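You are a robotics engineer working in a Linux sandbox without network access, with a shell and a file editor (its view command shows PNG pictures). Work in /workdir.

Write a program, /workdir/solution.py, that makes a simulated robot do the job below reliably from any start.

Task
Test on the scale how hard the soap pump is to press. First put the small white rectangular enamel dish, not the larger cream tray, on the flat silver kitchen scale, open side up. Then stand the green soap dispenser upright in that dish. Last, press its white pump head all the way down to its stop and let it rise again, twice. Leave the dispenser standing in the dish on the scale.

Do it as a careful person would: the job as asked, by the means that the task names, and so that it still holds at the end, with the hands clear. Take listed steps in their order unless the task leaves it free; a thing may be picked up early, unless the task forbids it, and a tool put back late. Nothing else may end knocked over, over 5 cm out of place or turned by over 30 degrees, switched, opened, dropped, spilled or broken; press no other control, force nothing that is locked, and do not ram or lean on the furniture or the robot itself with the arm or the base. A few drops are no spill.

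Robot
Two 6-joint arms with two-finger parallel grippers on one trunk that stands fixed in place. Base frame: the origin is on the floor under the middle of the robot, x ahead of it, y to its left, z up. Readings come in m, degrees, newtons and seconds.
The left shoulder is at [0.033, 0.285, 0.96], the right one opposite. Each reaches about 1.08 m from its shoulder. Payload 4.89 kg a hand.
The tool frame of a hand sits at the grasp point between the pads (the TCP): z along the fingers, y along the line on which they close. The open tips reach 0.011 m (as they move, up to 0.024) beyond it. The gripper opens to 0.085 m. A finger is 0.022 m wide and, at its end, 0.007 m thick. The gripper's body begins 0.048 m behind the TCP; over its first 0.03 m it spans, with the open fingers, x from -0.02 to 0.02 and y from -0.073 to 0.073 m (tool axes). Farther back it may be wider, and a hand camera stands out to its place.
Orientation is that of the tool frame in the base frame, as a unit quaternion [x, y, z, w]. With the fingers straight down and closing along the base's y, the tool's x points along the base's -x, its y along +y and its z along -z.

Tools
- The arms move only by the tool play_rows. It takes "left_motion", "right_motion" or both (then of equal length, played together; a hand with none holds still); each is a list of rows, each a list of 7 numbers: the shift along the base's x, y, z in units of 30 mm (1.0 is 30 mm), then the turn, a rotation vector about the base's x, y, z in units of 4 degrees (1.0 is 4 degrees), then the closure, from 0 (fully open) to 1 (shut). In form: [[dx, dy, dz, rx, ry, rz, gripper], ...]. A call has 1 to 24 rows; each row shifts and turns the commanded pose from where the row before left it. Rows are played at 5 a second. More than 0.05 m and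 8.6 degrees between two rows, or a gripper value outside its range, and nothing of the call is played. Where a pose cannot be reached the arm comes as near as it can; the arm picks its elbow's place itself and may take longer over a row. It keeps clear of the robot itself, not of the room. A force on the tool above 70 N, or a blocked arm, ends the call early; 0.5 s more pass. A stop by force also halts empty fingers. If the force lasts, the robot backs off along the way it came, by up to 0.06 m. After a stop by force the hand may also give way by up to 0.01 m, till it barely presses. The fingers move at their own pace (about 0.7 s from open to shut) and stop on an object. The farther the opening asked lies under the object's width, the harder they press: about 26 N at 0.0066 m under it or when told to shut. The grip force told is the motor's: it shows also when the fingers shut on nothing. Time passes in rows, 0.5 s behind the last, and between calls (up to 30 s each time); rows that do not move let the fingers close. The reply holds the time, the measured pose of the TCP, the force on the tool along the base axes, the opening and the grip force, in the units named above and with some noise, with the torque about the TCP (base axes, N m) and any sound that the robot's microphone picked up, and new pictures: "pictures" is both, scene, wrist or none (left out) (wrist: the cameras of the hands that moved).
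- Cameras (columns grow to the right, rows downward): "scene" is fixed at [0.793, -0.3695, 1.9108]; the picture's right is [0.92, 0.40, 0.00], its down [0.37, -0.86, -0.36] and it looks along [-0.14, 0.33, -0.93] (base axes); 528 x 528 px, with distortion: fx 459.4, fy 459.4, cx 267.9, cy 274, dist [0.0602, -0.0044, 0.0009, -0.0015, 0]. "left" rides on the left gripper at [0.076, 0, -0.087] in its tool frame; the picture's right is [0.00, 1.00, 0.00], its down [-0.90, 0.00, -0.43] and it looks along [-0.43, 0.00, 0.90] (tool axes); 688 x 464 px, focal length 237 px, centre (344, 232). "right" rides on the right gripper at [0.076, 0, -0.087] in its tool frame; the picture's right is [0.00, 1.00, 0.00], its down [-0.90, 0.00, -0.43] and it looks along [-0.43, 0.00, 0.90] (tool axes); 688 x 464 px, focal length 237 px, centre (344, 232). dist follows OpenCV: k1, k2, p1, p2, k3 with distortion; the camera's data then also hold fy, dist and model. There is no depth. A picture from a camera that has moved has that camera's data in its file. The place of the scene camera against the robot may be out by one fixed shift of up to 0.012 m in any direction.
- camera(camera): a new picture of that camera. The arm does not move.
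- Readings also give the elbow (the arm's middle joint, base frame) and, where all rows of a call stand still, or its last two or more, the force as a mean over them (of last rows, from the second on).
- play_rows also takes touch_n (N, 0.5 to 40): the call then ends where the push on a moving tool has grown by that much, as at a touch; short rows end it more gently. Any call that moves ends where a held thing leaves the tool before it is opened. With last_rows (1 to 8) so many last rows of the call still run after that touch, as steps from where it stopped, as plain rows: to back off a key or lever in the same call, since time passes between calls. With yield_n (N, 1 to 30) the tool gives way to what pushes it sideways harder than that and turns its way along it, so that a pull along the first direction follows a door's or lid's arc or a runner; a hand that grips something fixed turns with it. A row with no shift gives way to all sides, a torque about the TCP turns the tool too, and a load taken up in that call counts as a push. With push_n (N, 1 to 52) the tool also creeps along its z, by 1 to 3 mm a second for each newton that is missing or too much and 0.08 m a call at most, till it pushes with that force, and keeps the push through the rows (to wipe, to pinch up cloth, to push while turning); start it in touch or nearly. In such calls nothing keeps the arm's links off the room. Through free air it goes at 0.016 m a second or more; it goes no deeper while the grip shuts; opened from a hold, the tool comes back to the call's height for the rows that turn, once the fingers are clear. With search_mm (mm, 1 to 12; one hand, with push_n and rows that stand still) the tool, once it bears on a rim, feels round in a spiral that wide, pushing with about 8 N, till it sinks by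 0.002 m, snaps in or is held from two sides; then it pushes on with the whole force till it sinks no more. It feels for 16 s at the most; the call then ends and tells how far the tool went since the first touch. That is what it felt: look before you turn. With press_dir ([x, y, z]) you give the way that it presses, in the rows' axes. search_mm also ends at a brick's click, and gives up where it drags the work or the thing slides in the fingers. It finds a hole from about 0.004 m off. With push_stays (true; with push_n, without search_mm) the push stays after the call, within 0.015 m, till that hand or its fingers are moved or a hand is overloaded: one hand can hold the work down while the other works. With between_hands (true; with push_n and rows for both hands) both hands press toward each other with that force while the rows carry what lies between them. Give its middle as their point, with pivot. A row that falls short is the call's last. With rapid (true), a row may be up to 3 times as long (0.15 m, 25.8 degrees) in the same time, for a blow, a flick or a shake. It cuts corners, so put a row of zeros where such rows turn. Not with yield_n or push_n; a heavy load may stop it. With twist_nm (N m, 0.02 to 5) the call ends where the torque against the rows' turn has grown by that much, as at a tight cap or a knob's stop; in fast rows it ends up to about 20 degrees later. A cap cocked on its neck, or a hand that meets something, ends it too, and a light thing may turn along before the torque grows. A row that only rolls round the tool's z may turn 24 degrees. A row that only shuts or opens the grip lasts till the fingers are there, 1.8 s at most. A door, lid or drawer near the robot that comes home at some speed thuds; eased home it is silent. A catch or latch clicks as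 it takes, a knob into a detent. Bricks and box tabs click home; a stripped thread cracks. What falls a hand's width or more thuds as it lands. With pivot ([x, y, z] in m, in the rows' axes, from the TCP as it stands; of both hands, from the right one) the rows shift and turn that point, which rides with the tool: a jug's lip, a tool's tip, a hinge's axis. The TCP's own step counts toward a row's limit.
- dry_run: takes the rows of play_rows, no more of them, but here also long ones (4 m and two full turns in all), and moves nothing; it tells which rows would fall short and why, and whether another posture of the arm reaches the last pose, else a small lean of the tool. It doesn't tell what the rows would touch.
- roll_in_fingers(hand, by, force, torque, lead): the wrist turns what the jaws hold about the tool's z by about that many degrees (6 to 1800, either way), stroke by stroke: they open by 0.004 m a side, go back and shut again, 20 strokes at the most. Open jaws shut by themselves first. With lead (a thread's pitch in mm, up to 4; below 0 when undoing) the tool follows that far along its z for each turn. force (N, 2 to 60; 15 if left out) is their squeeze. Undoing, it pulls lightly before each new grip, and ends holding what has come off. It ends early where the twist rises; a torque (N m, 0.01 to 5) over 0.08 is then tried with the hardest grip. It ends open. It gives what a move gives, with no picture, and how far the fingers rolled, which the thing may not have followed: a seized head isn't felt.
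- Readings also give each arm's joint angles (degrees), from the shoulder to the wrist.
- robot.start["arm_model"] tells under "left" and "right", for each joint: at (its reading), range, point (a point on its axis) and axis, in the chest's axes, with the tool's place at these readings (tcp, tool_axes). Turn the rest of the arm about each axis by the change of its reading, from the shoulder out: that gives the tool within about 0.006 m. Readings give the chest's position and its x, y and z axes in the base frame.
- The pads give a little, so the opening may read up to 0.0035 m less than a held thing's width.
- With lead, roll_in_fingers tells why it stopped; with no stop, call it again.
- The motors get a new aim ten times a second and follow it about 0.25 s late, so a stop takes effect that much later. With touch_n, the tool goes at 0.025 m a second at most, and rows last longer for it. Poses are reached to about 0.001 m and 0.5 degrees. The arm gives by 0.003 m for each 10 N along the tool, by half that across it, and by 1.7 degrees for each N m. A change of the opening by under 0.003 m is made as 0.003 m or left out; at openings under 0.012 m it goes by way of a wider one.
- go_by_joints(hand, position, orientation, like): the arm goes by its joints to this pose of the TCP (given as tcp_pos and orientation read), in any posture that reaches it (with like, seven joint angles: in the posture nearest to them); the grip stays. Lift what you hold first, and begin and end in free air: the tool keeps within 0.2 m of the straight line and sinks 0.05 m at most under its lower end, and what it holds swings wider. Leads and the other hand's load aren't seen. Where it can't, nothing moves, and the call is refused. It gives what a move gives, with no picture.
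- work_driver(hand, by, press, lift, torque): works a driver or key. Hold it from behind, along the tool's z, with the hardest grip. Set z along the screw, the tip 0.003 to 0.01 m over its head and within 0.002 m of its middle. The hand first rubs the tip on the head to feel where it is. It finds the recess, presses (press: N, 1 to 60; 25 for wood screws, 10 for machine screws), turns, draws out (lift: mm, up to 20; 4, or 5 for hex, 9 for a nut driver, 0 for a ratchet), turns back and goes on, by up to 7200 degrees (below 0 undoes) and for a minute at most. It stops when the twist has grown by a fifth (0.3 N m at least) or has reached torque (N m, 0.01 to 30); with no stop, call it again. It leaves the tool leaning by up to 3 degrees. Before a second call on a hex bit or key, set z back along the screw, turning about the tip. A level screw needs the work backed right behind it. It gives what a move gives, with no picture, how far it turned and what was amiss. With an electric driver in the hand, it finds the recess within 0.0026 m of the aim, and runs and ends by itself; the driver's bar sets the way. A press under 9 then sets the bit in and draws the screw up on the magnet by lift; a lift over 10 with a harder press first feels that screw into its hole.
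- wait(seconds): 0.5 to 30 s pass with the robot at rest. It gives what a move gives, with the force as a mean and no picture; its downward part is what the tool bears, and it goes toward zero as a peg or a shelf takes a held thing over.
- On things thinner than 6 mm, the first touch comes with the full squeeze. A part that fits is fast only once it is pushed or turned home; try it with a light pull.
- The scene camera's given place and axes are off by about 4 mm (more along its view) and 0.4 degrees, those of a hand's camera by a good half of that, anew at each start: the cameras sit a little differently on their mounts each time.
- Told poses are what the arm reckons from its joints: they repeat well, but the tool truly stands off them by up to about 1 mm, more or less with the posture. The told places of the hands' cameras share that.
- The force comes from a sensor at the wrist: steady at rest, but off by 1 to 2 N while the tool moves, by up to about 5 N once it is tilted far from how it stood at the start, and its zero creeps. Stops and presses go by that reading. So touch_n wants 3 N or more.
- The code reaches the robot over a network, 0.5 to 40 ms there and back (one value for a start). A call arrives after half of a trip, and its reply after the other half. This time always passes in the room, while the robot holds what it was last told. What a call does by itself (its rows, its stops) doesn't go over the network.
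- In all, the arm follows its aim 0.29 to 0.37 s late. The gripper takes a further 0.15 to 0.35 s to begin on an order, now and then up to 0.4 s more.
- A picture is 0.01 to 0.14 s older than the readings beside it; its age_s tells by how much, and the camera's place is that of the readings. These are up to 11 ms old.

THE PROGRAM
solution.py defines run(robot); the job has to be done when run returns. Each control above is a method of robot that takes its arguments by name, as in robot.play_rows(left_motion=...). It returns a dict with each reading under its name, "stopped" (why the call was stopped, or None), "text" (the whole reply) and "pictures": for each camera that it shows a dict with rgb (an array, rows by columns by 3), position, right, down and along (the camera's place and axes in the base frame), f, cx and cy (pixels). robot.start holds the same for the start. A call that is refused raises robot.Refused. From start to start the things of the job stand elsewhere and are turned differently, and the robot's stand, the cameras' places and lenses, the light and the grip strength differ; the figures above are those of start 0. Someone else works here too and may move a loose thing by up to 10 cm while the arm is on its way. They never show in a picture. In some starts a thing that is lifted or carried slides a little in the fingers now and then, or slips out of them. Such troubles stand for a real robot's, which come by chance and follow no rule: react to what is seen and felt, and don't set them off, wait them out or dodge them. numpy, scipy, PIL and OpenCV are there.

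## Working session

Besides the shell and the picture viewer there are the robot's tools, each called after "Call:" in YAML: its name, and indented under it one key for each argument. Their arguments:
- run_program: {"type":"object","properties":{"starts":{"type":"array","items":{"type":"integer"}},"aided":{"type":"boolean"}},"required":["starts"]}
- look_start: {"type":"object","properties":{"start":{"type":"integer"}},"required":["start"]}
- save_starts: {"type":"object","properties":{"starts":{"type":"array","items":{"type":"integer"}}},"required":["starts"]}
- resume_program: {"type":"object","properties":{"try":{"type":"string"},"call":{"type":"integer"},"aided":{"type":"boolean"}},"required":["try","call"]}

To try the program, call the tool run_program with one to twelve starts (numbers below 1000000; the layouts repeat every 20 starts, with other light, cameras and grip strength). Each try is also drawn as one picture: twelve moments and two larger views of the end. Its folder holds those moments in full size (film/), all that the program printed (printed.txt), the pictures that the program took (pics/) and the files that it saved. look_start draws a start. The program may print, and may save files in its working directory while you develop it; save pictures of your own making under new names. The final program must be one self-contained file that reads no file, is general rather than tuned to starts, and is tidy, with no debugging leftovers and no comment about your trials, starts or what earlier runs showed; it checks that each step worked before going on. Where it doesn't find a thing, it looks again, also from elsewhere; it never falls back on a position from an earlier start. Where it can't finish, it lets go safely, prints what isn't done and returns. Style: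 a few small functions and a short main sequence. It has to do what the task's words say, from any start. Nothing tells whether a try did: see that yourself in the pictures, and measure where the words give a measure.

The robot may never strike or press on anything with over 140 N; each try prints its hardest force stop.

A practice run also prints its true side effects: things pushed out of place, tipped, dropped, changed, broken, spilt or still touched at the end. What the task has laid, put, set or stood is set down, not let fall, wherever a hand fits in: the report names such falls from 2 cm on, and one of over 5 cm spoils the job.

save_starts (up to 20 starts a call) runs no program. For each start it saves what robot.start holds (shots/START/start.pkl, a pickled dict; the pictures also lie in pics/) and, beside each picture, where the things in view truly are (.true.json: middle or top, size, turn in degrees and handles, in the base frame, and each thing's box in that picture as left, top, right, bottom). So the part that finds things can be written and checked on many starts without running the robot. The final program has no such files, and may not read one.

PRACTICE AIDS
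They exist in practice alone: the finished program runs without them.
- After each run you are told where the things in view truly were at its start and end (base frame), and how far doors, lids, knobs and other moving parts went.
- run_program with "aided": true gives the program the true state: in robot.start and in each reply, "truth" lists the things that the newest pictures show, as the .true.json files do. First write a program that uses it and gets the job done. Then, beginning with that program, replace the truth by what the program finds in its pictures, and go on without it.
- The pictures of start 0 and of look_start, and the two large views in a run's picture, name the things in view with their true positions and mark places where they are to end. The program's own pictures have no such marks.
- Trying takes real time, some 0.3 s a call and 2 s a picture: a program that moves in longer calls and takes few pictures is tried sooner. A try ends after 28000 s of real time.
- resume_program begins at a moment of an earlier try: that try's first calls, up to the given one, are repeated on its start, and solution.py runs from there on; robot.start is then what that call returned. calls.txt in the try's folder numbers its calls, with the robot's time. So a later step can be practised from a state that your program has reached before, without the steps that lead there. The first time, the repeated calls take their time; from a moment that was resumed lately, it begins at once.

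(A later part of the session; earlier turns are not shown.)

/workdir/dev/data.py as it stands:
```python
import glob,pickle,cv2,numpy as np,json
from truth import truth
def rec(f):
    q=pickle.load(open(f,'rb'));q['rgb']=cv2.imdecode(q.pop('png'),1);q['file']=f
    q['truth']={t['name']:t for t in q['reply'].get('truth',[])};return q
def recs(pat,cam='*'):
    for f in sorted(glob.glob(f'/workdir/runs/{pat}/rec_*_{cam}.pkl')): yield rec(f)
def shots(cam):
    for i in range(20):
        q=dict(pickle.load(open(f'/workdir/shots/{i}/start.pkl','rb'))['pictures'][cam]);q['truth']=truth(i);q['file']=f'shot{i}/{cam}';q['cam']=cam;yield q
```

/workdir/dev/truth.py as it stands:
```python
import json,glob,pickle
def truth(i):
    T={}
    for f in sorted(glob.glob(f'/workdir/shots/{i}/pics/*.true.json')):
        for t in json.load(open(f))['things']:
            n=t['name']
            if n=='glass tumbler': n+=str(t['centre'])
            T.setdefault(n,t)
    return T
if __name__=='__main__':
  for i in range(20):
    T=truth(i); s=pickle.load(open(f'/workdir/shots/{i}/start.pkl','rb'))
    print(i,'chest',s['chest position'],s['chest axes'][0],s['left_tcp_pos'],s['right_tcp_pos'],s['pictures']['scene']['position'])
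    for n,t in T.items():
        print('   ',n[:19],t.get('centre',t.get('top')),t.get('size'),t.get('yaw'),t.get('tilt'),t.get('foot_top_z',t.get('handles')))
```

Call:
run_program:
  starts: [17,1,7,22]
  aided: true

```text
start 17: the program ran to its end; ended at 179 s after 93 calls; force stops 0; side effects: none; picture: runs/012_start17/film.png
truly, at the start (base frame, m): white enamel dish middle [0.82, -0.393, 0.883], turned -91.0 degrees; kitchen scale pan top [0.748, 0.03, 0.868], turned -90.0 degrees; soap dispenser middle [0.758, 0.203, 0.918], turned 24.0 degrees; soap dispenser pump middle [0.749, 0.199, 1.008], slid to -0.0 (shut 0.0, open 0.013)
truly, at the end (base frame, m): white enamel dish middle [0.75, 0.03, 0.891], turned -90.0 degrees; kitchen scale pan top [0.748, 0.03, 0.868], turned -90.0 degrees; soap dispenser middle [0.747, 0.033, 0.94], turned 5.0 degrees; soap dispenser pump middle [0.737, 0.032, 1.03], slid to -0.0 (shut 0.0, open 0.013); glass tumbler middle [0.653, -0.404, 0.901], turned -90.0 degrees; glass tumbler middle [0.646, -0.318, 0.901], turned -90.0 degrees
truly, parts that move: soap dispenser pump slides from 0 (shut) to 13 (open) mm: -0 at the start, -0 to 13 on the way, -0 at the end; blue spray trigger turns from 0 (shut) to 20 (open) degrees: -0 at the start, -0 to -0 on the way, -0 at the end; tap spout turns from 0 (shut) to -55 (open) degrees: 0 at the start, 0 to 0 on the way, 0 at the end; tap lever turns from 0 (shut) to 50 (open) degrees: 0 at the start, 0 to 0 on the way, 0 at the end; kitchen scale tare button slides from 0 (shut) to 2 (open) mm: -0 at the start, -0 to -0 on the way, -0 at the end; water heat dial turns from 0 (shut) to 120 (open) degrees: 0 at the start, 0 to 0 on the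 way, 0 at the end; rinse water key slides from 0 (shut) to 3 (open) mm: -0 at the start, -0 to -0 on the way, -0 at the end; top linen unit drawer slides from 0 (shut) to 495 (open) mm: 0 at the start, 0 to 0 on the way, 0 at the end
Done. The pump reached its stop at no more than 16 N.

start 1: the program ran to its end; ended at 176 s after 94 calls; force stops 0; side effects: none; picture: runs/012_start1/film.png
truly, at the start (base frame, m): white enamel dish middle [0.77, -0.293, 0.883], turned -91.0 degrees; kitchen scale pan top [0.698, 0.13, 0.868], turned -90.0 degrees; soap dispenser middle [0.762, 0.279, 0.918], turned 136.0 degrees; soap dispenser pump middle [0.769, 0.272, 1.008], slid to -0.0 (shut 0.0, open 0.013); glass tumbler middle [0.596, -0.218, 0.901], turned -90.0 degrees; glass tumbler middle [0.603, -0.304, 0.901], turned -90.0 degrees; kitchen scale tare button middle [0.594, 0.075, 0.869], slid to -0.0 (shut 0.0, open 0.002); tall white cup middle [0.736, -0.115, 0.909], turned -90.0 degrees; kitchen scale middle [0.68, 0.13, 0.859], turned -90.0 degrees
truly, at the end (base frame, m): white enamel dish middle [0.7, 0.126, 0.891], turned -90.0 degrees; kitchen scale pan top [0.698, 0.13, 0.868], turned -90.0 degrees; soap dispenser middle [0.703, 0.126, 0.94], turned 175.0 degrees; soap dispenser pump middle [0.713, 0.125, 1.03], slid to -0.0 (shut 0.0, open 0.013); glass tumbler middle [0.603, -0.304, 0.901], turned -90.0 degrees; glass tumbler middle [0.596, -0.218, 0.901], turned -90.0 degrees
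truly, parts that move: soap dispenser pump slides from 0 (shut) to 13 (open) mm: -0 at the start, -0 to 13 on the way, -0 at the end; kitchen scale tare button slides from 0 (shut) to 2 (open) mm: -0 at the start, -0 to -0 on the way, -0 at the end; tap spout turns from 0 (shut) to -55 (open) degrees: 0 at the start, 0 to 0 on the way, 0 at the end; blue spray trigger turns from 0 (shut) to 20 (open) degrees: -0 at the start, -0 to -0 on the way, -0 at the end; green spray trigger turns from 0 (shut) to 20 (open) degrees: -0 at the start, -0 to -0 on the way, -0 at the end; tap lever turns from 0 (shut) to 50 (open) degrees: 0 at the start, 0 to 0 on the way, 0 at the end; water heat dial turns from 0 (shut) to 120 (open) degrees: 0 at the start, 0 to 0 on the way, 0 at the end; top linen unit drawer slides from 0 (shut) to 495 (open) mm: 0 at the start, 0 to 0 on the way, 0 at the end
Done. The pump reached its stop at no more than 16 N.

start 7: the program ran to its end; ended at 957 s after 386 calls; force stops 0; side effects: cup was pushed out of place; picture: runs/012_start7/film.png
truly, at the start (base frame, m): white enamel dish middle [0.82, -0.293, 0.883], turned -91.0 degrees; kitchen scale pan top [0.748, 0.13, 0.868], turned -90.0 degrees; soap dispenser middle [0.891, 0.337, 0.918], turned -72.0 degrees; soap dispenser pump middle [0.888, 0.346, 1.008], slid to -0.0 (shut 0.0, open 0.013); glass tumbler middle [0.646, -0.218, 0.901], turned -90.0 degrees; glass tumbler middle [0.653, -0.304, 0.901], turned -90.0 degrees; kitchen scale tare button middle [0.644, 0.075, 0.869], slid to -0.0 (shut 0.0, open 0.002)
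truly, at the end (base frame, m): white enamel dish middle [0.824, -0.318, 0.883], turned -87.0 degrees; kitchen scale pan top [0.748, 0.13, 0.868], turned -90.0 degrees; soap dispenser middle [0.891, 0.337, 0.918], turned -72.0 degrees; soap dispenser pump middle [0.888, 0.346, 1.008], slid to -0.0 (shut 0.0, open 0.013); glass tumbler middle [0.652, -0.304, 0.901], turned -90.0 degrees; glass tumbler middle [0.646, -0.218, 0.901], turned -90.0 degrees
truly, parts that move: soap dispenser pump slides from 0 (shut) to 13 (open) mm: -0 at the start, -0 to -0 on the way, -0 at the end; kitchen scale tare button slides from 0 (shut) to 2 (open) mm: -0 at the start, -0 to -0 on the way, -0 at the end; blue spray trigger turns from 0 (shut) to 20 (open) degrees: -0 at the start, -0 to -0 on the way, -0 at the end; tap spout turns from 0 (shut) to -55 (open) degrees: 0 at the start, 0 to 0 on the way, 0 at the end; tap lever turns from 0 (shut) to 50 (open) degrees: 0 at the start, 0 to 0 on the way, 0 at the end; water heat dial turns from 0 (shut) to 120 (open) degrees: 0 at the start, 0 to 0 on the way, 0 at the end; top linen unit drawer slides from 0 (shut) to 495 (open) mm: 0 at the start, 0 to 0 on the way, 0 at the end; rinse water key slides from 0 (shut) to 3 (open) mm: -0 at the start, -0 to -0 on the way, -0 at the end
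Setback in putting the dish on the scale: the right hand did not get through.
Setback in putting the dish on the scale: the right hand did not get through.
Setback in putting the dish on the scale: the right hand did not get through.
Setback in putting the dish on the scale: the right hand did not get through.
Setback in putting the dish on the scale: the right hand did not get through.
Setback in putting the dish on the scale: the right hand did not get through.
Setback in putting the dish on the scale: the right hand did not get through.
Setback in putting the dish on the scale: the right hand did not get through.
Setback in putting the dish on the scale: the right hand did not get through.
Setback in putting the dish on the scale: the fingers did not get the dish.
Not done: putting the dish on the scale, and all that follows it.

start 22: the program ran to its end; ended at 184 s after 94 calls; force stops 0; side effects: none; picture: runs/012_start22/film.png
truly, at the start (base frame, m): white enamel dish middle [0.77, -0.293, 0.883], turned -91.0 degrees; kitchen scale pan top [0.698, 0.13, 0.868], turned -90.0 degrees; soap dispenser middle [0.617, 0.364, 0.918], turned 56.0 degrees; soap dispenser pump middle [0.612, 0.356, 1.008], slid to -0.0 (shut 0.0, open 0.013); glass tumbler middle [0.596, -0.218, 0.901], turned -90.0 degrees
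truly, at the end (base frame, m): white enamel dish middle [0.699, 0.127, 0.891], turned -90.0 degrees; kitchen scale pan top [0.698, 0.13, 0.868], turned -90.0 degrees; soap dispenser middle [0.696, 0.126, 0.94], turned 8.0 degrees; soap dispenser pump middle [0.687, 0.124, 1.03], slid to -0.0 (shut 0.0, open 0.013); glass tumbler middle [0.602, -0.304, 0.901], turned -90.0 degrees; glass tumbler middle [0.596, -0.218, 0.901], turned -90.0 degrees
truly, parts that move: soap dispenser pump slides from 0 (shut) to 13 (open) mm: -0 at the start, -0 to 13 on the way, -0 at the end; tap spout turns from 0 (shut) to -55 (open) degrees: 0 at the start, 0 to 0 on the way, 0 at the end; water heat dial turns from 0 (shut) to 120 (open) degrees: 0 at the start, 0 to 0 on the way, 0 at the end; blue spray trigger turns from 0 (shut) to 20 (open) degrees: -0 at the start, -0 to -0 on the way, -0 at the end; tap lever turns from 0 (shut) to 50 (open) degrees: 0 at the start, 0 to 0 on the way, 0 at the end; green spray trigger turns from 0 (shut) to 20 (open) degrees: -0 at the start, -0 to -0 on the way, -0 at the end; kitchen scale tare button slides from 0 (shut) to 2 (open) mm: -0 at the start, -0 to -0 on the way, -0 at the end; top linen unit drawer slides from 0 (shut) to 495 (open) mm: 0 at the start, 0 to 0 on the way, 0 at the end
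Done. The pump reached its stop at no more than 16 N.
```

```bash
cd /workdir; head -90 runs/012_start7/log.txt | cut -c1-220
```

```text
  1 2s l [400, 400, 1219] F [-1.3, -0.4, 0.3] g 0.0853   
  2 5s r [399, -400, 1220] F [-1.0, -0.7, 0.7] g 0.0853   
  3 pic scene B [0.891, 0.337, 0.918] -72.0 0 D [0.82, -0.293, 0.883] -91.0 0
      spot_outline dish [811, -289, 908] h-1 t0 s0.95 ERR [-9, 4, 2] y0 tt0
  4 9s r [767, -329, 1090] F [0.0, -0.8, 0.7] g 0.0853   
  5 pic right B [0.891, 0.337, 0.918] -72.0 0 D [0.82, -0.293, 0.883] -91.0 0
  6 10s r [766, -250, 1090] F [0.6, -1.2, 1.4] g 0.0853   
  7 pic right B [0.891, 0.337, 0.918] -72.0 0 D [0.82, -0.293, 0.883] -91.0 0
      spot_outline dish [821, -293, 905] h-1 t1 s0.95 ERR [1, 0, -1] y0 tt0
  8 pic scene B [0.891, 0.337, 0.918] -72.0 0 D [0.82, -0.293, 0.883] -91.0 0
      spot_outline scale [742, 131, 868] h-1 t0 s0.79 ERR [-6, 1, 0] y-1 ttNone
  9 15s r [696, 91, 1090] F [-0.3, -0.5, 0.6] g 0.0853   
 10 pic right B [0.891, 0.337, 0.918] -72.0 0 D [0.82, -0.293, 0.883] -91.0 0
 11 16s r [697, 171, 1090] F [-0.6, -1.6, 1.3] g 0.0853   
 12 pic right B [0.891, 0.337, 0.918] -72.0 0 D [0.82, -0.293, 0.883] -91.0 0
      spot_outline scale [751, 129, 866] h-0 t0 s0.87 ERR [3, -1, -2] y-0 ttNone
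 13 19s r [706, 169, 1090] F [-0.7, -0.7, 1.0] g 0.0853   
 14 pic right B [0.891, 0.337, 0.918] -72.0 0 D [0.82, -0.293, 0.883] -91.0 0
 15 20s r [706, 89, 1090] F [-0.3, -0.1, 1.4] g 0.0853   
 16 pic right B [0.891, 0.337, 0.918] -72.0 0 D [0.82, -0.293, 0.883] -91.0 0
 17 24s r [777, -252, 1090] F [-0.2, 0.0, 0.6] g 0.0853   
 18 pic right B [0.891, 0.337, 0.918] -72.0 0 D [0.82, -0.293, 0.883] -91.0 0
 19 26s r [776, -333, 1091] F [-0.3, -0.3, 1.0] g 0.0853   
 20 pic right B [0.891, 0.337, 0.918] -72.0 0 D [0.82, -0.293, 0.883] -91.0 0
      spot_outline dish [821, -293, 905] h-1 t1 s0.95 ERR [2, 0, -1] y-0 tt0
      spot_outline tray [819, -268, 897] h1 t0 s0.77
 21 28s r [798, -226, 1037] F [0.3, -1.4, 1.7] g 0.0338   
 22 32s r [798, -226, 967] F [-0.6, -0.9, 1.4] g 0.0338 {'touch_n': 6}  
 23 pic right B [0.891, 0.337, 0.918] -72.0 0 D [0.82, -0.293, 0.883] -91.0 0
      fit_outline dish [821, -292, 905] h-1 t1 s0.77 ERR [1, 1, -1] y-0 tt0
 24 37s r [822, -238, 893] F [-0.2, 0.2, 2.0] g 0.0338 {'touch_n': 6}  
 25 39s r [822, -238, 894] F [-0.1, -0.9, 3.6] g 0.0032   
 26 43s r [822, -238, 1040] F [1.2, -0.6, -2.3] g 0.0032   
 27 47s r [711, 53, 1041] F [0.2, -1.2, -2.2] g 0.0036   
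 28 pic right B [0.891, 0.337, 0.918] -72.0 0 D [0.71, -0.004, 1.017] -90.0 3
      spot_outline scale [751, 130, 866] h0 t0 s0.86 ERR [3, 0, -2] y0 ttNone
 29 51s r [745, 165, 1041] F [0.2, -1.0, -1.1] g 0.0036   
!!!! the right hand did not get through
 30 52s r [745, 165, 1041] F [0.1, -0.5, -1.2] g 0.0036   
 31 58s r [711, 52, 1041] F [0.2, -0.5, -1.6] g 0.0036 {'touch_n': 15}  
 32 71s r [822, -238, 1039] F [-0.1, -0.1, -1.9] g 0.0036 {'touch_n': 15}  
 33 73s r [823, -238, 1044] F [0.7, -0.1, -2.1] g 0.0036   
 34 78s r [822, -237, 1004] F [-0.2, -1.2, -2.3] g 0.0036 {'touch_n': 3}  
 35 84s r [823, -238, 964] F [0.4, -0.2, -0.9] g 0.0036 {'touch_n': 3}  
 36 89s r [822, -237, 924] F [0.1, -0.8, -0.8] g 0.0036 {'touch_n': 3}  
 37 91s r [822, -237, 921] F [-0.2, -0.5, 0.2] g 0.0036 {'touch_n': 3} stopped in row 6 (right hand): the force on the tool changed by as much as was asked; the  
 38 93s r [822, -237, 921] F [-0.4, 0.4, 2.0] g 0.0338   
 39 95s r [803, -228, 978] F [0.3, -0.6, 1.3] g 0.0338   
 40 98s r [803, -228, 1090] F [-0.7, -0.7, 1.8] g 0.0338   
 41 102s r [400, -400, 1221] F [0.5, -0.8, -0.3] g 0.0853   
 42 pic scene B [0.891, 0.337, 0.918] -72.0 0 D [0.821, -0.296, 0.883] -91.0 0
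      spot_outline dish [812, -293, 908] h-1 t0 s0.94 ERR [-9, 3, 2] y0 tt0
 43 105s r [768, -333, 1089] F [-0.7, -1.1, 1.7] g 0.0853   
 44 pic right B [0.891, 0.337, 0.918] -72.0 0 D [0.821, -0.296, 0.883] -91.0 0
 45 107s r [767, -253, 1091] F [-0.2, -1.3, 0.3] g 0.0853   
 46 pic right B [0.891, 0.337, 0.918] -72.0 0 D [0.821, -0.296, 0.883] -91.0 0
      spot_outline dish [823, -296, 908] h-1 t4 s0.85 ERR [4, -1, 2] y0 tt0
 47 pic scene B [0.891, 0.337, 0.918] -72.0 0 D [0.821, -0.296, 0.883] -91.0 0
      spot_outline scale [742, 131, 868] h-1 t0 s0.79 ERR [-6, 1, 0] y-1 ttNone
 48 111s r [697, 91, 1090] F [0.9, -1.6, 0.5] g 0.0853   
 49 pic right B [0.891, 0.337, 0.918] -72.0 0 D [0.821, -0.296, 0.883] -91.0 0
 50 113s r [697, 171, 1090] F [0.2, -1.0, 1.5] g 0.0853   
 51 pic right B [0.891, 0.337, 0.918] -72.0 0 D [0.821, -0.296, 0.883] -91.0 0
      spot_outline scale [751, 129, 866] h-0 t0 s0.87 ERR [3, -1, -2] y-0 ttNone
 52 116s r [707, 170, 1090] F [0.0, -0.7, 1.7] g 0.0853   
 53 pic right B [0.891, 0.337, 0.918] -72.0 0 D [0.821, -0.296, 0.883] -91.0 0
 54 118s r [706, 89, 1090] F [1.1, -0.4, 1.0] g 0.0853   
 55 pic right B [0.891, 0.337, 0.918] -72.0 0 D [0.821, -0.296, 0.883] -91.0 0
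 56 121s r [778, -257, 1091] F [0.3, -0.8, 1.3] g 0.0853   
 57 pic right B [0.891, 0.337, 0.918] -72.0 0 D [0.821, -0.296, 0.883] -91.0 0
 58 122s r [778, -336, 1090] F [0.5, -0.2, 0.8] g 0.0853   
 59 pic right B [0.891, 0.337, 0.918] -72.0 0 D [0.821, -0.296, 0.883] -91.0 0
      spot_outline dish [823, -297, 906] h-1 t0 s0.95 ERR [2, 0, 0] y0 tt0
      spot_outline tray [819, -268, 897] h1 t0 s0.78
 60 125s r [799, -229, 1037] F [-0.7, 0.4, 1.7] g 0.0346   
 61 129s r [799, -229, 968] F [0.1, -0.7, 2.0] g 0.0346 {'touch_n': 6}  
 62 pic right B [0.891, 0.337, 0.918] -72.0 0 D [0.821, -0.296, 0.883] -91.0 0
      fit_outline dish [822, -296, 906] h-1 t0 s0.84 ERR [1, 0, 0] y0 tt0
 63 134s r [823, -242, 893] F [0.2, -0.4, 1.7] g 0.0346 {'touch_n': 6}  
 64 136s r [822, -242, 894] F [0.4, -1.5, 4.4] g 0.0032   
 65 140s r [823, -242, 1039] F [0.5, -1.4, -2.2] g 0.0032   
 66 144s r [711, 54, 1040] F [0.2, -0.4, -1.5] g 0.0032   
 67 pic right B [0.891, 0.337, 0.918] -72.0 0 D [0.71, -0.001, 1.03] -90.0 1
      spot_outline scale [751, 130, 867] h-0 t0 s0.88 ERR [3, 0, -1] y-0 ttNone
 68 148s r [745, 164, 1040] F [-0.3, -1.1, -1.0] g 0.0032   
!!!! the right hand did not get through
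 69 149s r [745, 164, 1040] F [0.1, -0.6, -1.2] g 0.0032   
 70 155s r [711, 54, 1040] F [0.2, 0.0, -0.9] g 0.0032 {'touch_n': 15}  
 71 168s r [822, -242, 1040] F [0.3, -0.5, -1.4] g 0.0032 {'touch_n': 15}  
 72 170s r [822, -242, 1045] F [0.7, -0.2, -1.7] g 0.0032   
```

View /workdir/runs/012_start7/film.png

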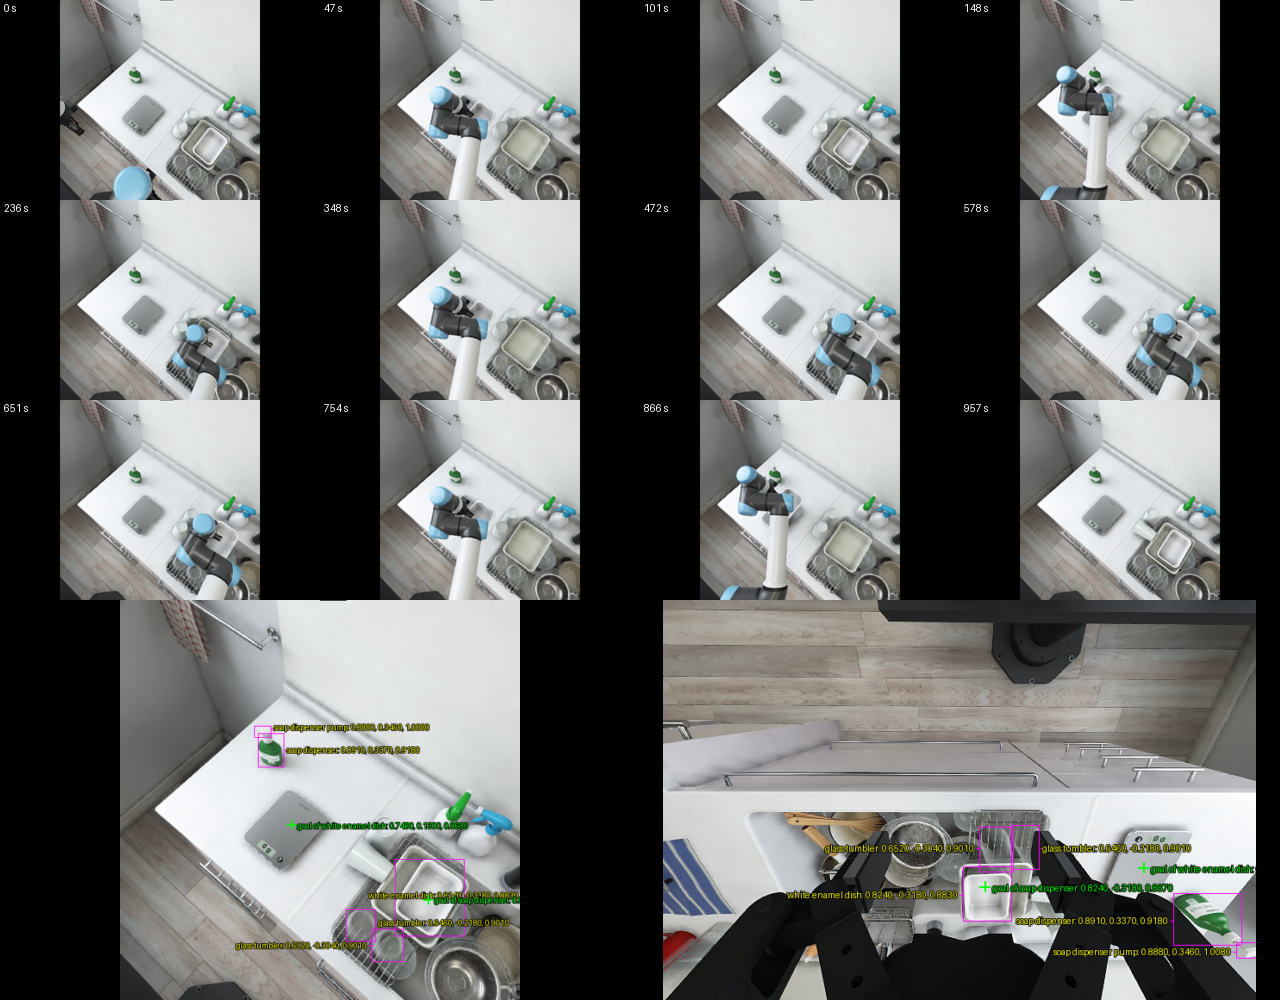

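```bash
cd /workdir; sed -n 1,50p runs/009_start7/log.txt | cut -c1-160; cat dev/kin.py; sed -n 28,32p runs/012_start7/calls.txt | cut -c1-400
```

```text
  1 2s l [436, 186, 1233] F [0.2, 0.0, -0.3] g 0.0853   
  2 4s l [400, 400, 1220] F [-0.6, -0.3, 0.8] g 0.0853   
  3 6s r [443, -173, 1223] F [0.2, 0.2, 0.3] g 0.0853   
  4 8s r [400, -400, 1219] F [-0.9, 0.1, 0.6] g 0.0853   
  5 pic scene B [0.891, 0.337, 0.918] -72.0 0 D [0.82, -0.293, 0.883] -91.0 0
      spot_outline scale [742, 131, 868] h-0 t0 s0.79 ERR [-6, 1, 0] y-0 ttNone
  6 14s r [697, 131, 1090] F [-0.7, -0.7, 0.9] g 0.0853   
  7 pic right B [0.891, 0.337, 0.918] -72.0 0 D [0.82, -0.293, 0.883] -91.0 0
      spot_outline scale [751, 130, 868] h-0 t0 s0.84 ERR [3, 0, 0] y-0 ttNone
  8 pic scene B [0.891, 0.337, 0.918] -72.0 0 D [0.82, -0.293, 0.883] -91.0 0
      spot_outline dish [811, -289, 908] h-1 t0 s0.95 ERR [-9, 4, 2] y0 tt0
  9 19s r [766, -289, 1090] F [-0.8, 0.0, 1.1] g 0.0853   
 10 pic right B [0.891, 0.337, 0.918] -72.0 0 D [0.82, -0.293, 0.883] -91.0 0
      spot_outline dish [821, -293, 905] h-1 t1 s0.96 ERR [1, 0, -1] y0 tt0
      spot_outline tray [819, -268, 897] h1 t0 s0.81
 11 22s r [798, -226, 1017] F [0.0, -0.9, 1.6] g 0.0338   
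 12 24s r [798, -226, 967] F [0.3, -0.7, 1.4] g 0.0338   
 13 pic right B [0.891, 0.337, 0.918] -72.0 0 D [0.82, -0.293, 0.883] -91.0 0
      fit_outline dish [821, -292, 906] h-1 t0 s0.85 ERR [1, 1, 0] y-0 tt0
 14 29s r [822, -238, 893] F [-0.2, -0.5, 1.7] g 0.0338 {'touch_n': 6}  
 15 31s r [822, -238, 894] F [-0.4, -1.7, 4.7] g 0.0032   
 16 34s r [822, -238, 1038] F [-0.2, -1.3, -1.9] g 0.0032   
 17 40s r [750, 155, 1040] F [-1.0, -1.0, -1.7] g 0.0036   
 18 42s r [751, 183, 940] F [0.0, 0.0, -1.4] g 0.0032   
 19 44s r [751, 183, 915] F [0.6, -0.1, -0.4] g 0.0032 {'touch_n': 4} stopped in row 8 (right hand): the force on the tool changed by as much as was asked; the 
 20 46s r [751, 183, 915] F [1.1, 0.7, 0.3] g 0.0032   
 21 48s r [751, 183, 914] F [0.3, -0.3, 1.2] g 0.0338   
 22 50s r [732, 192, 970] F [-0.3, -0.6, 1.5] g 0.0338   
 23 52s r [732, 192, 1013] F [0.6, -1.1, 1.2] g 0.0338   
 24 54s r [705, 129, 1090] F [0.8, -0.3, 1.7] g 0.0853   
 25 pic right B [0.891, 0.337, 0.918] -72.0 0 D [0.75, 0.125, 0.891] -89.0 0
      spot_outline dish [751, 126, 913] h1 t1 s0.93 ERR [1, 1, -1] y-0 tt0
 26 56s r [705, 129, 1110] F [0.5, -0.4, 0.3] g 0.0853   
 27 61s r [400, -400, 1220] F [0.2, -0.3, 0.3] g 0.0853   
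 28 pic scene B [0.891, 0.337, 0.918] -72.0 0 D [0.75, 0.125, 0.891] -89.0 0
 29 64s l [800, 388, 1090] F [-0.7, 1.3, 0.2] g 0.0853   
 30 pic left B [0.891, 0.337, 0.918] -72.0 0 D [0.75, 0.125, 0.891] -89.0 0
 31 66s l [800, 288, 1090] F [0.1, 0.8, 0.3] g 0.0853   
 32 pic left B [0.891, 0.337, 0.918] -72.0 0 D [0.75, 0.125, 0.891] -89.0 0
      spot_dispenser bottle [891, 338, 850] h-68 t0 s0.81 ERR [0, 1, 0] y4 tt0
 33 dry every row is in reach
 34 70s l [891, 338, 1079] F [-0.8, 0.6, 0.6] g 0.0853   
 35 72s l [891, 339, 1050] F [-0.7, 0.0, 0.3] g 0.0853   
 36 pic left B [0.891, 0.337, 0.918] -72.0 0 D [0.75, 0.125, 0.891] -89.0 0
      refit_dispenser bottle [894, 337, 850] h-70 t0 s0.83 ERR [3, 0, 0] y2 tt0
 37 74s l [891, 339, 1050] F [-0.6, -0.2, 0.3] g 0.0644   
 38 78s l [893, 336, 974] F [-0.7, -0.1, 0.4] g 0.0644 {'touch_n': 6}  
 39 80s l [893, 337, 974] F [0.2, 0.2, 0.9] g 0.0302   
 40 83s l [894, 337, 1014] F [-0.1, 0.6, -3.4] g 0.0302   
 41 86s l [858, 283, 1014] F [-0.7, 0.2, -2.7] g 0.0317   
import pickle,numpy as np
from scipy.spatial.transform import Rotation as Rot
from scipy.optimize import least_squares
S=pickle.load(open('/workdir/shots/0/start.pkl','rb'))
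DOWN=Rot.from_quat([0,1,0,0])
IDX=[0,1,3,4,5,6]
def fk(h,q,pts=False):
    m=S['arm_model'][h];R=np.eye(3);t=np.zeros(3);P=[]
    for k,i in enumerate(IDX):
        a=np.array(m['axis'][i]);a/=np.linalg.norm(a);p=np.array(m['point'][i])
        P.append(R@p+t+[0,0,0.96])
        r=Rot.from_rotvec(a*(q[k]-m['at'][i]),degrees=True).as_matrix()
        t=t+R@(p-r@p);R=R@r
    out=R@np.array(m['tcp'])+t+[0,0,0.96],R@np.array(m['tool_axes']).T
    return (*out,P) if pts else out
def ik(h,p,Q,q0=None):
    m=S['arm_model'][h];lo,hi=np.array(m['range'])[IDX].T
    q0=np.array(m['at'])[IDX] if q0 is None else q0
    def f(q):
        a,R=fk(h,q);return np.r_[a-p,0.2*Rot.from_matrix(R@Q.as_matrix().T).as_rotvec()]
    r=least_squares(f,np.clip(q0,lo+.01,hi-.01),bounds=(lo,hi),max_nfev=60);return r.x,np.linalg.norm(r.fun)
def E(**k):
    Q=DOWN
    for a,v in k.items():Q=Rot.from_euler(a,v,degrees=True)*Q
    return Q
if __name__=='__main__':
    for name,Q,dy in [('vert',E(),0.055),('lean',E(x=-10),0.055),('lean+pitch15',E(y=-15,x=-10),0.055),('lean+pitch25',E(y=-25,x=-10),0.055),('lean180',E(x=-10,z=170),-0.055),('lean-180',E(x=-10,z=-170),-0.055)]:
      for z in (0.91,1.03):
        print(name,z,[(lambda r:(int(r[0][2]),round(r[1]*1000)))(ik('right',[x,y+dy,z],Q)) for x,y in [(0.648,0.13),(0.698,0.08),(0.698,0.13),(0.748,0.08),(0.748,0.13)]])
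    for name,Q in [('lean',E(x=-10)),('lean p',E(y=-20,x=-10))]:
      for z in (0.9,1.03):
        print('left',name,z,[(lambda r:(int(r[0][2]),round(r[1]*1000)))(ik('left',[x,y+.055,z],Q)) for x,y in [(0.72,-0.293),(0.77,-0.293),(0.82,-0.293),(0.77,-0.343),(0.82,-0.393)]])
    for p in (0,10,20,30):
      for z in (0.98,1.1):
        print('left',p,z,[(lambda r:(int(r[0][2]),round(r[1]*1000)))(ik('left',[x,y,z],E(y=-p))) for x,y in [(0.748,0.03),(0.89,0.2),(0.93,0.3),(0.96,0.3),(1.0,0.3)]])
28 47.3 s camera
29 51.0 s play_rows
30 52.4 s play_rows
31 58.0 s play_rows
32 71.4 s play_rows
```

```bash
cd /workdir; tail -60 runs/012_start7/log.txt | cut -c1-200; grep -n "def put_dish_on_scale" -A25 runs/009_start7/solution.py;  grep -n "def wall_grip" -A12 runs/009_start7/solution.py
```

```text
340 pic right B [0.891, 0.337, 0.918] -72.0 0 D [0.824, -0.31, 0.883] -87.0 0
      spot_outline dish [825, -310, 905] h3 t0 s0.94 ERR [1, 0, -1] y-0 tt0
      spot_outline tray [818, -280, 897] h3 t0 s0.84
341 841s r [797, -244, 1037] F [0.7, -0.5, 1.4] g 0.0338   
342 845s r [797, -244, 967] F [0.5, -2.0, 1.7] g 0.0338 {'touch_n': 6}  
343 pic right B [0.891, 0.337, 0.918] -72.0 0 D [0.824, -0.31, 0.883] -87.0 0
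      fit_outline dish [825, -310, 905] h3 t0 s0.78 ERR [1, 0, -1] y-0 tt0
344 850s r [822, -257, 892] F [0.4, -1.9, 1.7] g 0.0338 {'touch_n': 6}  
345 852s r [822, -256, 893] F [1.4, -0.9, 4.0] g 0.0032   
346 856s r [822, -256, 1040] F [0.4, -2.0, -2.4] g 0.004   
347 861s r [711, 54, 1040] F [0.6, -2.0, -2.3] g 0.004   
348 pic right B [0.891, 0.337, 0.918] -72.0 0 D [0.71, -0.006, 1.0] -90.0 3
      spot_outline scale [751, 129, 867] h-0 t0 s0.89 ERR [3, -1, -1] y-0 ttNone
349 864s r [746, 165, 1040] F [1.0, -1.8, -1.1] g 0.004   
!!!! the right hand did not get through
350 866s r [746, 165, 1040] F [0.9, -1.9, -1.0] g 0.004   
351 871s r [711, 53, 1040] F [0.7, -0.8, -2.1] g 0.0043 {'touch_n': 15}  
352 886s r [822, -257, 1040] F [0.8, -1.2, -1.9] g 0.0043 {'touch_n': 15}  
353 887s r [822, -257, 1045] F [1.3, -1.1, -2.2] g 0.0043   
354 893s r [822, -257, 1005] F [0.3, -1.5, -1.5] g 0.0043 {'touch_n': 3}  
355 898s r [822, -257, 965] F [0.8, -1.9, -1.4] g 0.0043 {'touch_n': 3}  
356 903s r [822, -257, 928] F [0.3, -1.7, -0.9] g 0.004 {'touch_n': 3} stopped in row 23 (right hand): the force on the tool changed by as much as was asked; the 
357 905s r [822, -257, 928] F [0.6, -1.0, 0.8] g 0.004   
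358 907s r [822, -257, 927] F [0.6, -2.1, 1.1] g 0.0338   
359 909s r [802, -249, 983] F [0.1, -1.6, 1.6] g 0.0338   
360 912s r [802, -249, 1090] F [0.7, -2.2, 0.9] g 0.0338   
361 916s r [400, -400, 1220] F [0.9, -2.1, 0.3] g 0.0853   
362 pic scene B [0.891, 0.337, 0.918] -72.0 0 D [0.824, -0.318, 0.883] -87.0 0
      spot_outline dish [815, -315, 908] h3 t0 s0.94 ERR [-9, 3, 2] y0 tt0
363 920s r [770, -355, 1090] F [0.1, -2.6, 0.5] g 0.0853   
364 pic right B [0.891, 0.337, 0.918] -72.0 0 D [0.824, -0.318, 0.883] -87.0 0
365 922s r [769, -275, 1090] F [0.8, -3.1, 0.5] g 0.0853   
366 pic right B [0.891, 0.337, 0.918] -72.0 0 D [0.824, -0.318, 0.883] -87.0 0
      spot_outline dish [825, -318, 905] h3 t0 s0.92 ERR [1, 0, -1] y0 tt0
367 pic scene B [0.891, 0.337, 0.918] -72.0 0 D [0.824, -0.318, 0.883] -87.0 0
      spot_outline scale [742, 131, 868] h-0 t0 s0.80 ERR [-6, 1, 0] y-0 ttNone
368 927s r [697, 91, 1090] F [1.0, -2.6, 0.6] g 0.0853   
369 pic right B [0.891, 0.337, 0.918] -72.0 0 D [0.824, -0.318, 0.883] -87.0 0
370 928s r [696, 172, 1091] F [1.0, -2.2, 1.0] g 0.0853   
371 pic right B [0.891, 0.337, 0.918] -72.0 0 D [0.824, -0.318, 0.883] -87.0 0
      spot_outline scale [751, 129, 866] h-0 t0 s0.88 ERR [3, -1, -2] y-0 ttNone
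372 931s r [706, 169, 1090] F [0.9, -1.0, 1.2] g 0.0853   
373 pic right B [0.891, 0.337, 0.918] -72.0 0 D [0.824, -0.318, 0.883] -87.0 0
374 933s r [706, 89, 1090] F [0.6, -1.1, 1.1] g 0.0853   
375 pic right B [0.891, 0.337, 0.918] -72.0 0 D [0.824, -0.318, 0.883] -87.0 0
376 936s r [780, -278, 1090] F [0.8, -1.1, 0.6] g 0.0853   
377 pic right B [0.891, 0.337, 0.918] -72.0 0 D [0.824, -0.318, 0.883] -87.0 0
378 938s r [780, -358, 1090] F [1.1, -1.8, 1.4] g 0.0853   
379 pic right B [0.891, 0.337, 0.918] -72.0 0 D [0.824, -0.318, 0.883] -87.0 0
      spot_outline dish [825, -318, 906] h3 t1 s0.96 ERR [1, 0, 0] y0 tt0
      spot_outline tray [819, -297, 897] h2 t0 s0.81
380 941s r [797, -253, 1038] F [0.9, -2.2, 1.1] g 0.0335   
381 945s r [797, -253, 968] F [0.6, -1.9, 1.1] g 0.0335 {'touch_n': 6}  
382 pic right B [0.891, 0.337, 0.918] -72.0 0 D [0.824, -0.318, 0.883] -87.0 0
      fit_outline dish [824, -318, 906] h3 t1 s0.74 ERR [0, 1, 0] y0 tt0
383 949s r [818, -262, 907] F [0.4, -1.5, 1.1] g 0.0335 {'touch_n': 6} stopped in row 16 (right hand): the force on the tool changed by as much as was asked; the 
384 951s r [799, -254, 964] F [0.4, -1.3, 0.4] g 0.0335   
385 954s r [798, -254, 1090] F [0.1, -1.1, 1.2] g 0.0335   
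386 957s r [400, -400, 1219] F [1.1, -0.9, 0.0] g 0.0853   
cpu 45.875483810000006
494:def put_dish_on_scale(hand, scale):
495-    """Gives the pose of the dish once it is seen to stand on the scale."""
496-    dish, view = find_outline(hand, DISH, ANY)
497-    if hand.load or not on_scale(dish, scale):
498-        side = free_side(view, dish)
499-        take_dish(hand, dish, side)
500-        goal, rot = wall_grip(Pose(scale.pos + DISH_HEIGHT * UP, scale.rot, 1), side)
501-        over_cups = COUNTER + 0.15 + CLEARANCE
502-        hand.carry(at_height(hand.pos, over_cups))
503-        hand.carry(at_height(goal, over_cups) - [0, 0.03, 0], rot, 0.1)
504-        hand.carry(goal + CLEARANCE * UP)
505-        hand.set_down(goal[2], leeway=0.03)
506-        dish, _ = find_outline(hand, DISH, ANY, scale.pos)
507-        require(on_scale(dish, scale), "the dish does not stand squarely on the scale")
508-    hand.park()
509-    return dish
510-
511-
512-# ---------------------------------------------------------------- the dispenser
513-
514-def collar_grip(bottle, twist, pitch):
515-    """The TCP's pose on the collar of the upright dispenser, the palm just clear of the pump head."""
516-    rot = grip_rot(heading(bottle) + twist, pitch)
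517-    lean = np.radians(abs(pitch))
518-    back = 0.0385 * np.cos(lean) + 0.04 * np.sin(lean) - 0.042
519-    return bottle.pos + COLLAR * UP - back * rot.apply(UP), rot
471:def wall_grip(dish, side):
472-    """The TCP's pose on the left (1) or right (-1) long wall of the dish, leaning as that wall does."""
473-    frame = dish.rot if dish.rot.apply([1, 0, 0])[0] > 0 else dish.rot * turn(180)
474-    return dish.pos + frame.apply([0, 0.054 * side, -0.014]), frame * grip_rot(0, 18, -10 * side)
475-
476-
477-def free_side(view, dish):
478-    """The wall of the dish that has room for a finger between it and the tray."""
479-    tray = spot_outline(view, TRAY)
480-    room = turn(-heading(dish)).apply(tray.pos - dish.pos)[1]
481-    return -1 if tray.score > TRAY.min_score and -0.06 < room < -0.01 else 1
482-
483-
```

```bash
cd /workdir; grep -n -B2 -A1 "spot_outline scale \[751, 1[23][0-9], 86[0-9]\].*" runs/012_start7/log.txt | grep -E "D \[0\.7[01]" ; grep -E "touch_n.: 15|touch_n.: 3\} stopped" runs/012_start7/log.txt | cut -c1-150; python3 - <<'E'
import sys; sys.path.insert(0,'dev')
from data import *
last=None
for q in recs('012_start7'):
    for n,t in q['truth'].items():
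        if 'cup' in n:
            print(q['file'][-17:],n,t.get('centre'),t.get('tilt'))
E
```

```text
35- 28 pic right B [0.891, 0.337, 0.918] -72.0 0 D [0.71, -0.004, 1.017] -90.0 3
83- 67 pic right B [0.891, 0.337, 0.918] -72.0 0 D [0.71, -0.001, 1.03] -90.0 1
132-107 pic right B [0.891, 0.337, 0.918] -72.0 0 D [0.71, -0.002, 1.028] -90.0 2
182-148 pic right B [0.891, 0.337, 0.918] -72.0 0 D [0.709, -0.002, 1.025] -90.0 2
231-188 pic right B [0.891, 0.337, 0.918] -72.0 0 D [0.708, -0.002, 1.022] -90.0 2
281-229 pic right B [0.891, 0.337, 0.918] -72.0 0 D [0.709, -0.002, 1.031] -90.0 1
377-307 pic right B [0.891, 0.337, 0.918] -72.0 0 D [0.707, -0.002, 1.029] -90.0 1
427-348 pic right B [0.891, 0.337, 0.918] -72.0 0 D [0.71, -0.006, 1.0] -90.0 3
 31 58s r [711, 52, 1041] F [0.2, -0.5, -1.6] g 0.0036 {'touch_n': 15}  
 32 71s r [822, -238, 1039] F [-0.1, -0.1, -1.9] g 0.0036 {'touch_n': 15}  
 37 91s r [822, -237, 921] F [-0.2, -0.5, 0.2] g 0.0036 {'touch_n': 3} stopped in row 6 (right hand): the force on the tool changed by as much as was 
 70 155s r [711, 54, 1040] F [0.2, 0.0, -0.9] g 0.0032 {'touch_n': 15}  
 71 168s r [822, -242, 1040] F [0.3, -0.5, -1.4] g 0.0032 {'touch_n': 15}  
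 76 191s r [822, -242, 897] F [0.3, -0.1, 0.1] g 0.0032 {'touch_n': 3} stopped in row 19 (right hand): the force on the tool changed by as much as was
110 256s r [711, 53, 1040] F [0.4, -1.0, -0.5] g 0.0032 {'touch_n': 15}  
111 270s r [822, -246, 1040] F [0.7, -0.8, -0.5] g 0.0036 {'touch_n': 15}  
116 291s r [822, -245, 910] F [0.1, 0.5, -0.1] g 0.0036 {'touch_n': 3} stopped in row 12 (right hand): the force on the tool changed by as much as was
151 359s r [710, 54, 1042] F [0.4, -0.3, -1.2] g 0.0032 {'touch_n': 15}  
152 372s r [821, -246, 1039] F [0.3, -0.8, -1.5] g 0.0036 {'touch_n': 15}  
157 393s r [821, -246, 911] F [-0.8, -0.7, -0.4] g 0.0036 {'touch_n': 3} stopped in row 11 (right hand): the force on the tool changed by as much as w
191 459s r [710, 53, 1040] F [0.4, -1.2, -1.4] g 0.0032 {'touch_n': 15}  
192 472s r [821, -249, 1040] F [0.4, -0.8, -1.6] g 0.0032 {'touch_n': 15}  
197 494s r [821, -249, 904] F [0.4, -1.2, -1.0] g 0.0032 {'touch_n': 3} stopped in row 15 (right hand): the force on the tool changed by as much as wa
232 564s r [711, 53, 1041] F [0.6, -0.8, -1.1] g 0.0032 {'touch_n': 15}  
233 578s r [821, -252, 1041] F [0.2, -1.9, -1.2] g 0.0032 {'touch_n': 15}  
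238 601s r [821, -252, 894] F [0.0, -1.0, 1.1] g 0.0032 {'touch_n': 3} stopped in row 21 (right hand): the force on the tool changed by as much as was
271 666s r [711, 53, 1041] F [0.2, -0.3, -1.3] g 0.0036 {'touch_n': 15}  
272 680s r [823, -251, 1039] F [0.2, -0.1, -0.6] g 0.0036 {'touch_n': 15}  
276 698s r [822, -251, 927] F [0.5, -0.7, 0.0] g 0.0036 {'touch_n': 3} stopped in row 22 (right hand): the force on the tool changed by as much as was
310 765s r [710, 53, 1042] F [0.9, -0.9, -0.9] g 0.0032 {'touch_n': 15}  
311 779s r [823, -256, 1040] F [1.1, -0.6, -1.3] g 0.0032 {'touch_n': 15}  
316 802s r [823, -256, 897] F [0.2, -1.4, -0.5] g 0.0032 {'touch_n': 3} stopped in row 18 (right hand): the force on the tool changed by as much as wa
351 871s r [711, 53, 1040] F [0.7, -0.8, -2.1] g 0.0043 {'touch_n': 15}  
352 886s r [822, -257, 1040] F [0.8, -1.2, -1.9] g 0.0043 {'touch_n': 15}  
356 903s r [822, -257, 928] F [0.3, -1.7, -0.9] g 0.004 {'touch_n': 3} stopped in row 23 (right hand): the force on the tool changed by as much as was
rec_005_right.pkl tall white cup [0.886, -0.115, 0.909] 180
rec_007_right.pkl tall white cup [0.886, -0.115, 0.909] 180
rec_008_scene.pkl tall white cup [0.886, -0.115, 0.909] 180
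rec_010_right.pkl tall white cup [0.886, -0.115, 0.909] 180
rec_012_right.pkl tall white cup [0.886, -0.115, 0.909] 180
rec_014_right.pkl tall white cup [0.886, -0.115, 0.909] 180
rec_016_right.pkl tall white cup [0.886, -0.115, 0.909] 180
rec_018_right.pkl tall white cup [0.886, -0.115, 0.909] 180
rec_020_right.pkl tall white cup [0.886, -0.115, 0.909] 180
rec_023_right.pkl tall white cup [0.886, -0.115, 0.909] 180
rec_028_right.pkl tall white cup [0.886, -0.115, 0.909] 180
rec_044_right.pkl tall white cup [0.886, -0.115, 0.909] 180
rec_046_right.pkl tall white cup [0.886, -0.115, 0.909] 180
rec_047_scene.pkl tall white cup [0.886, -0.115, 0.909] 180
rec_049_right.pkl tall white cup [0.886, -0.115, 0.909] 180
rec_051_right.pkl tall white cup [0.886, -0.115, 0.909] 180
rec_053_right.pkl tall white cup [0.886, -0.115, 0.909] 180
rec_055_right.pkl tall white cup [0.886, -0.115, 0.909] 180
rec_057_right.pkl tall white cup [0.886, -0.115, 0.909] 180
rec_059_right.pkl tall white cup [0.886, -0.115, 0.909] 180
rec_062_right.pkl tall white cup [0.886, -0.115, 0.909] 180
rec_067_right.pkl tall white cup [0.886, -0.115, 0.909] 180
rec_084_right.pkl tall white cup [0.886, -0.115, 0.909] 180
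rec_086_right.pkl tall white cup [0.886, -0.115, 0.909] 180
rec_087_scene.pkl tall white cup [0.886, -0.115, 0.909] 180
rec_089_right.pkl tall white cup [0.886, -0.115, 0.909] 180
rec_091_right.pkl tall white cup [0.886, -0.115, 0.909] 180
rec_093_right.pkl tall white cup [0.886, -0.115, 0.909] 180
rec_095_right.pkl tall white cup [0.886, -0.115, 0.909] 180
rec_097_right.pkl tall white cup [0.886, -0.115, 0.909] 180
rec_099_right.pkl tall white cup [0.886, -0.115, 0.909] 180
rec_102_right.pkl tall white cup [0.886, -0.115, 0.909] 180
rec_107_right.pkl tall white cup [0.886, -0.115, 0.909] 180
rec_125_right.pkl tall white cup [0.886, -0.115, 0.909] 180
rec_127_right.pkl tall white cup [0.886, -0.115, 0.909] 180
rec_128_scene.pkl tall white cup [0.886, -0.115, 0.909] 180
rec_130_right.pkl tall white cup [0.886, -0.115, 0.909] 180
rec_132_right.pkl tall white cup [0.886, -0.115, 0.909] 180
rec_134_right.pkl tall white cup [0.886, -0.115, 0.909] 180
rec_136_right.pkl tall white cup [0.886, -0.115, 0.909] 180
rec_138_right.pkl tall white cup [0.886, -0.115, 0.909] 180
rec_140_right.pkl tall white cup [0.886, -0.115, 0.909] 180
rec_143_right.pkl tall white cup [0.886, -0.115, 0.909] 180
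rec_148_right.pkl tall white cup [0.886, -0.115, 0.909] 180
rec_165_right.pkl tall white cup [0.886, -0.115, 0.909] 180
rec_167_right.pkl tall white cup [0.886, -0.115, 0.909] 180
rec_168_scene.pkl tall white cup [0.886, -0.115, 0.909] 180
rec_170_right.pkl tall white cup [0.886, -0.115, 0.909] 180
rec_172_right.pkl tall white cup [0.886, -0.115, 0.909] 180
rec_174_right.pkl tall white cup [0.886, -0.115, 0.909] 180
rec_176_right.pkl tall white cup [0.886, -0.115, 0.909] 180
rec_178_right.pkl tall white cup [0.886, -0.115, 0.909] 180
rec_180_right.pkl tall white cup [0.886, -0.115, 0.909] 180
rec_183_right.pkl tall white cup [0.886, -0.115, 0.909] 180
rec_188_right.pkl tall white cup [0.886, -0.115, 0.909] 180
rec_206_right.pkl tall white cup [0.886, -0.115, 0.909] 180
rec_208_right.pkl tall white cup [0.886, -0.115, 0.909] 180
rec_209_scene.pkl tall white cup [0.886, -0.115, 0.909] 180
rec_211_right.pkl tall white cup [0.886, -0.115, 0.909] 180
rec_213_right.pkl tall white cup [0.886, -0.115, 0.909] 180
rec_215_right.pkl tall white cup [0.886, -0.115, 0.909] 180
rec_217_right.pkl tall white cup [0.886, -0.115, 0.909] 180
rec_219_right.pkl tall white cup [0.886, -0.115, 0.909] 180
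rec_221_right.pkl tall white cup [0.886, -0.115, 0.909] 180
rec_224_right.pkl tall white cup [0.886, -0.115, 0.909] 180
rec_229_right.pkl tall white cup [0.886, -0.115, 0.909] 180
rec_245_right.pkl tall white cup [0.886, -0.115, 0.909] 180
rec_247_right.pkl tall white cup [0.886, -0.115, 0.909] 180
rec_248_scene.pkl tall white cup [0.886, -0.115, 0.909] 180
rec_250_right.pkl tall white cup [0.886, -0.115, 0.909] 180
rec_252_right.pkl tall white cup [0.886, -0.115, 0.909] 180
rec_254_right.pkl tall white cup [0.886, -0.115, 0.909] 180
rec_256_right.pkl tall white cup [0.886, -0.115, 0.909] 180
rec_258_right.pkl tall white cup [0.886, -0.115, 0.909] 180
rec_260_right.pkl tall white cup [0.886, -0.115, 0.909] 180
rec_263_right.pkl tall white cup [0.886, -0.115, 0.909] 180
rec_268_right.pkl tall white cup [0.886, -0.115, 0.909] 180
rec_284_right.pkl tall white cup [0.886, -0.115, 0.909] 180
rec_286_right.pkl tall white cup [0.886, -0.115, 0.909] 180
rec_287_scene.pkl tall white cup [0.886, -0.115, 0.909] 180
rec_289_right.pkl tall white cup [0.886, -0.115, 0.909] 180
rec_291_right.pkl tall white cup [0.886, -0.115, 0.909] 180
rec_293_right.pkl tall white cup [0.886, -0.115, 0.909] 180
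rec_295_right.pkl tall white cup [0.886, -0.115, 0.909] 180
rec_297_right.pkl tall white cup [0.886, -0.115, 0.909] 180
rec_299_right.pkl tall white cup [0.886, -0.115, 0.909] 180
rec_302_right.pkl tall white cup [0.886, -0.115, 0.909] 180
rec_307_right.pkl tall white cup [0.886, -0.115, 0.909] 180
rec_325_right.pkl tall white cup [0.886, -0.115, 0.909] 180
rec_327_right.pkl tall white cup [0.886, -0.115, 0.909] 180
rec_328_scene.pkl tall white cup [0.886, -0.115, 0.909] 180
rec_330_right.pkl tall white cup [0.886, -0.115, 0.909] 180
rec_332_right.pkl tall white cup [0.886, -0.115, 0.909] 180
rec_334_right.pkl tall white cup [0.886, -0.115, 0.909] 180
rec_336_right.pkl tall white cup [0.886, -0.115, 0.909] 180
rec_338_right.pkl tall white cup [0.886, -0.115, 0.909] 180
rec_340_right.pkl tall white cup [0.886, -0.115, 0.909] 180
rec_343_right.pkl tall white cup [0.886, -0.115, 0.909] 180
rec_348_right.pkl tall white cup [0.886, -0.115, 0.909] 180
rec_364_right.pkl tall white cup [0.886, -0.115, 0.909] 180
rec_366_right.pkl tall white cup [0.886, -0.115, 0.909] 180
rec_367_scene.pkl tall white cup [0.886, -0.115, 0.909] 180
rec_369_right.pkl tall white cup [0.886, -0.115, 0.909] 180
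rec_371_right.pkl tall white cup [0.8, -0.15, 0.91] 111
rec_373_right.pkl tall white cup [0.8, -0.15, 0.91] 111
rec_375_right.pkl tall white cup [0.886, -0.115, 0.909] 180
rec_377_right.pkl tall white cup [0.886, -0.115, 0.909] 180
rec_379_right.pkl tall white cup [0.886, -0.115, 0.909] 180
rec_382_right.pkl tall white cup [0.886, -0.115, 0.909] 180
```

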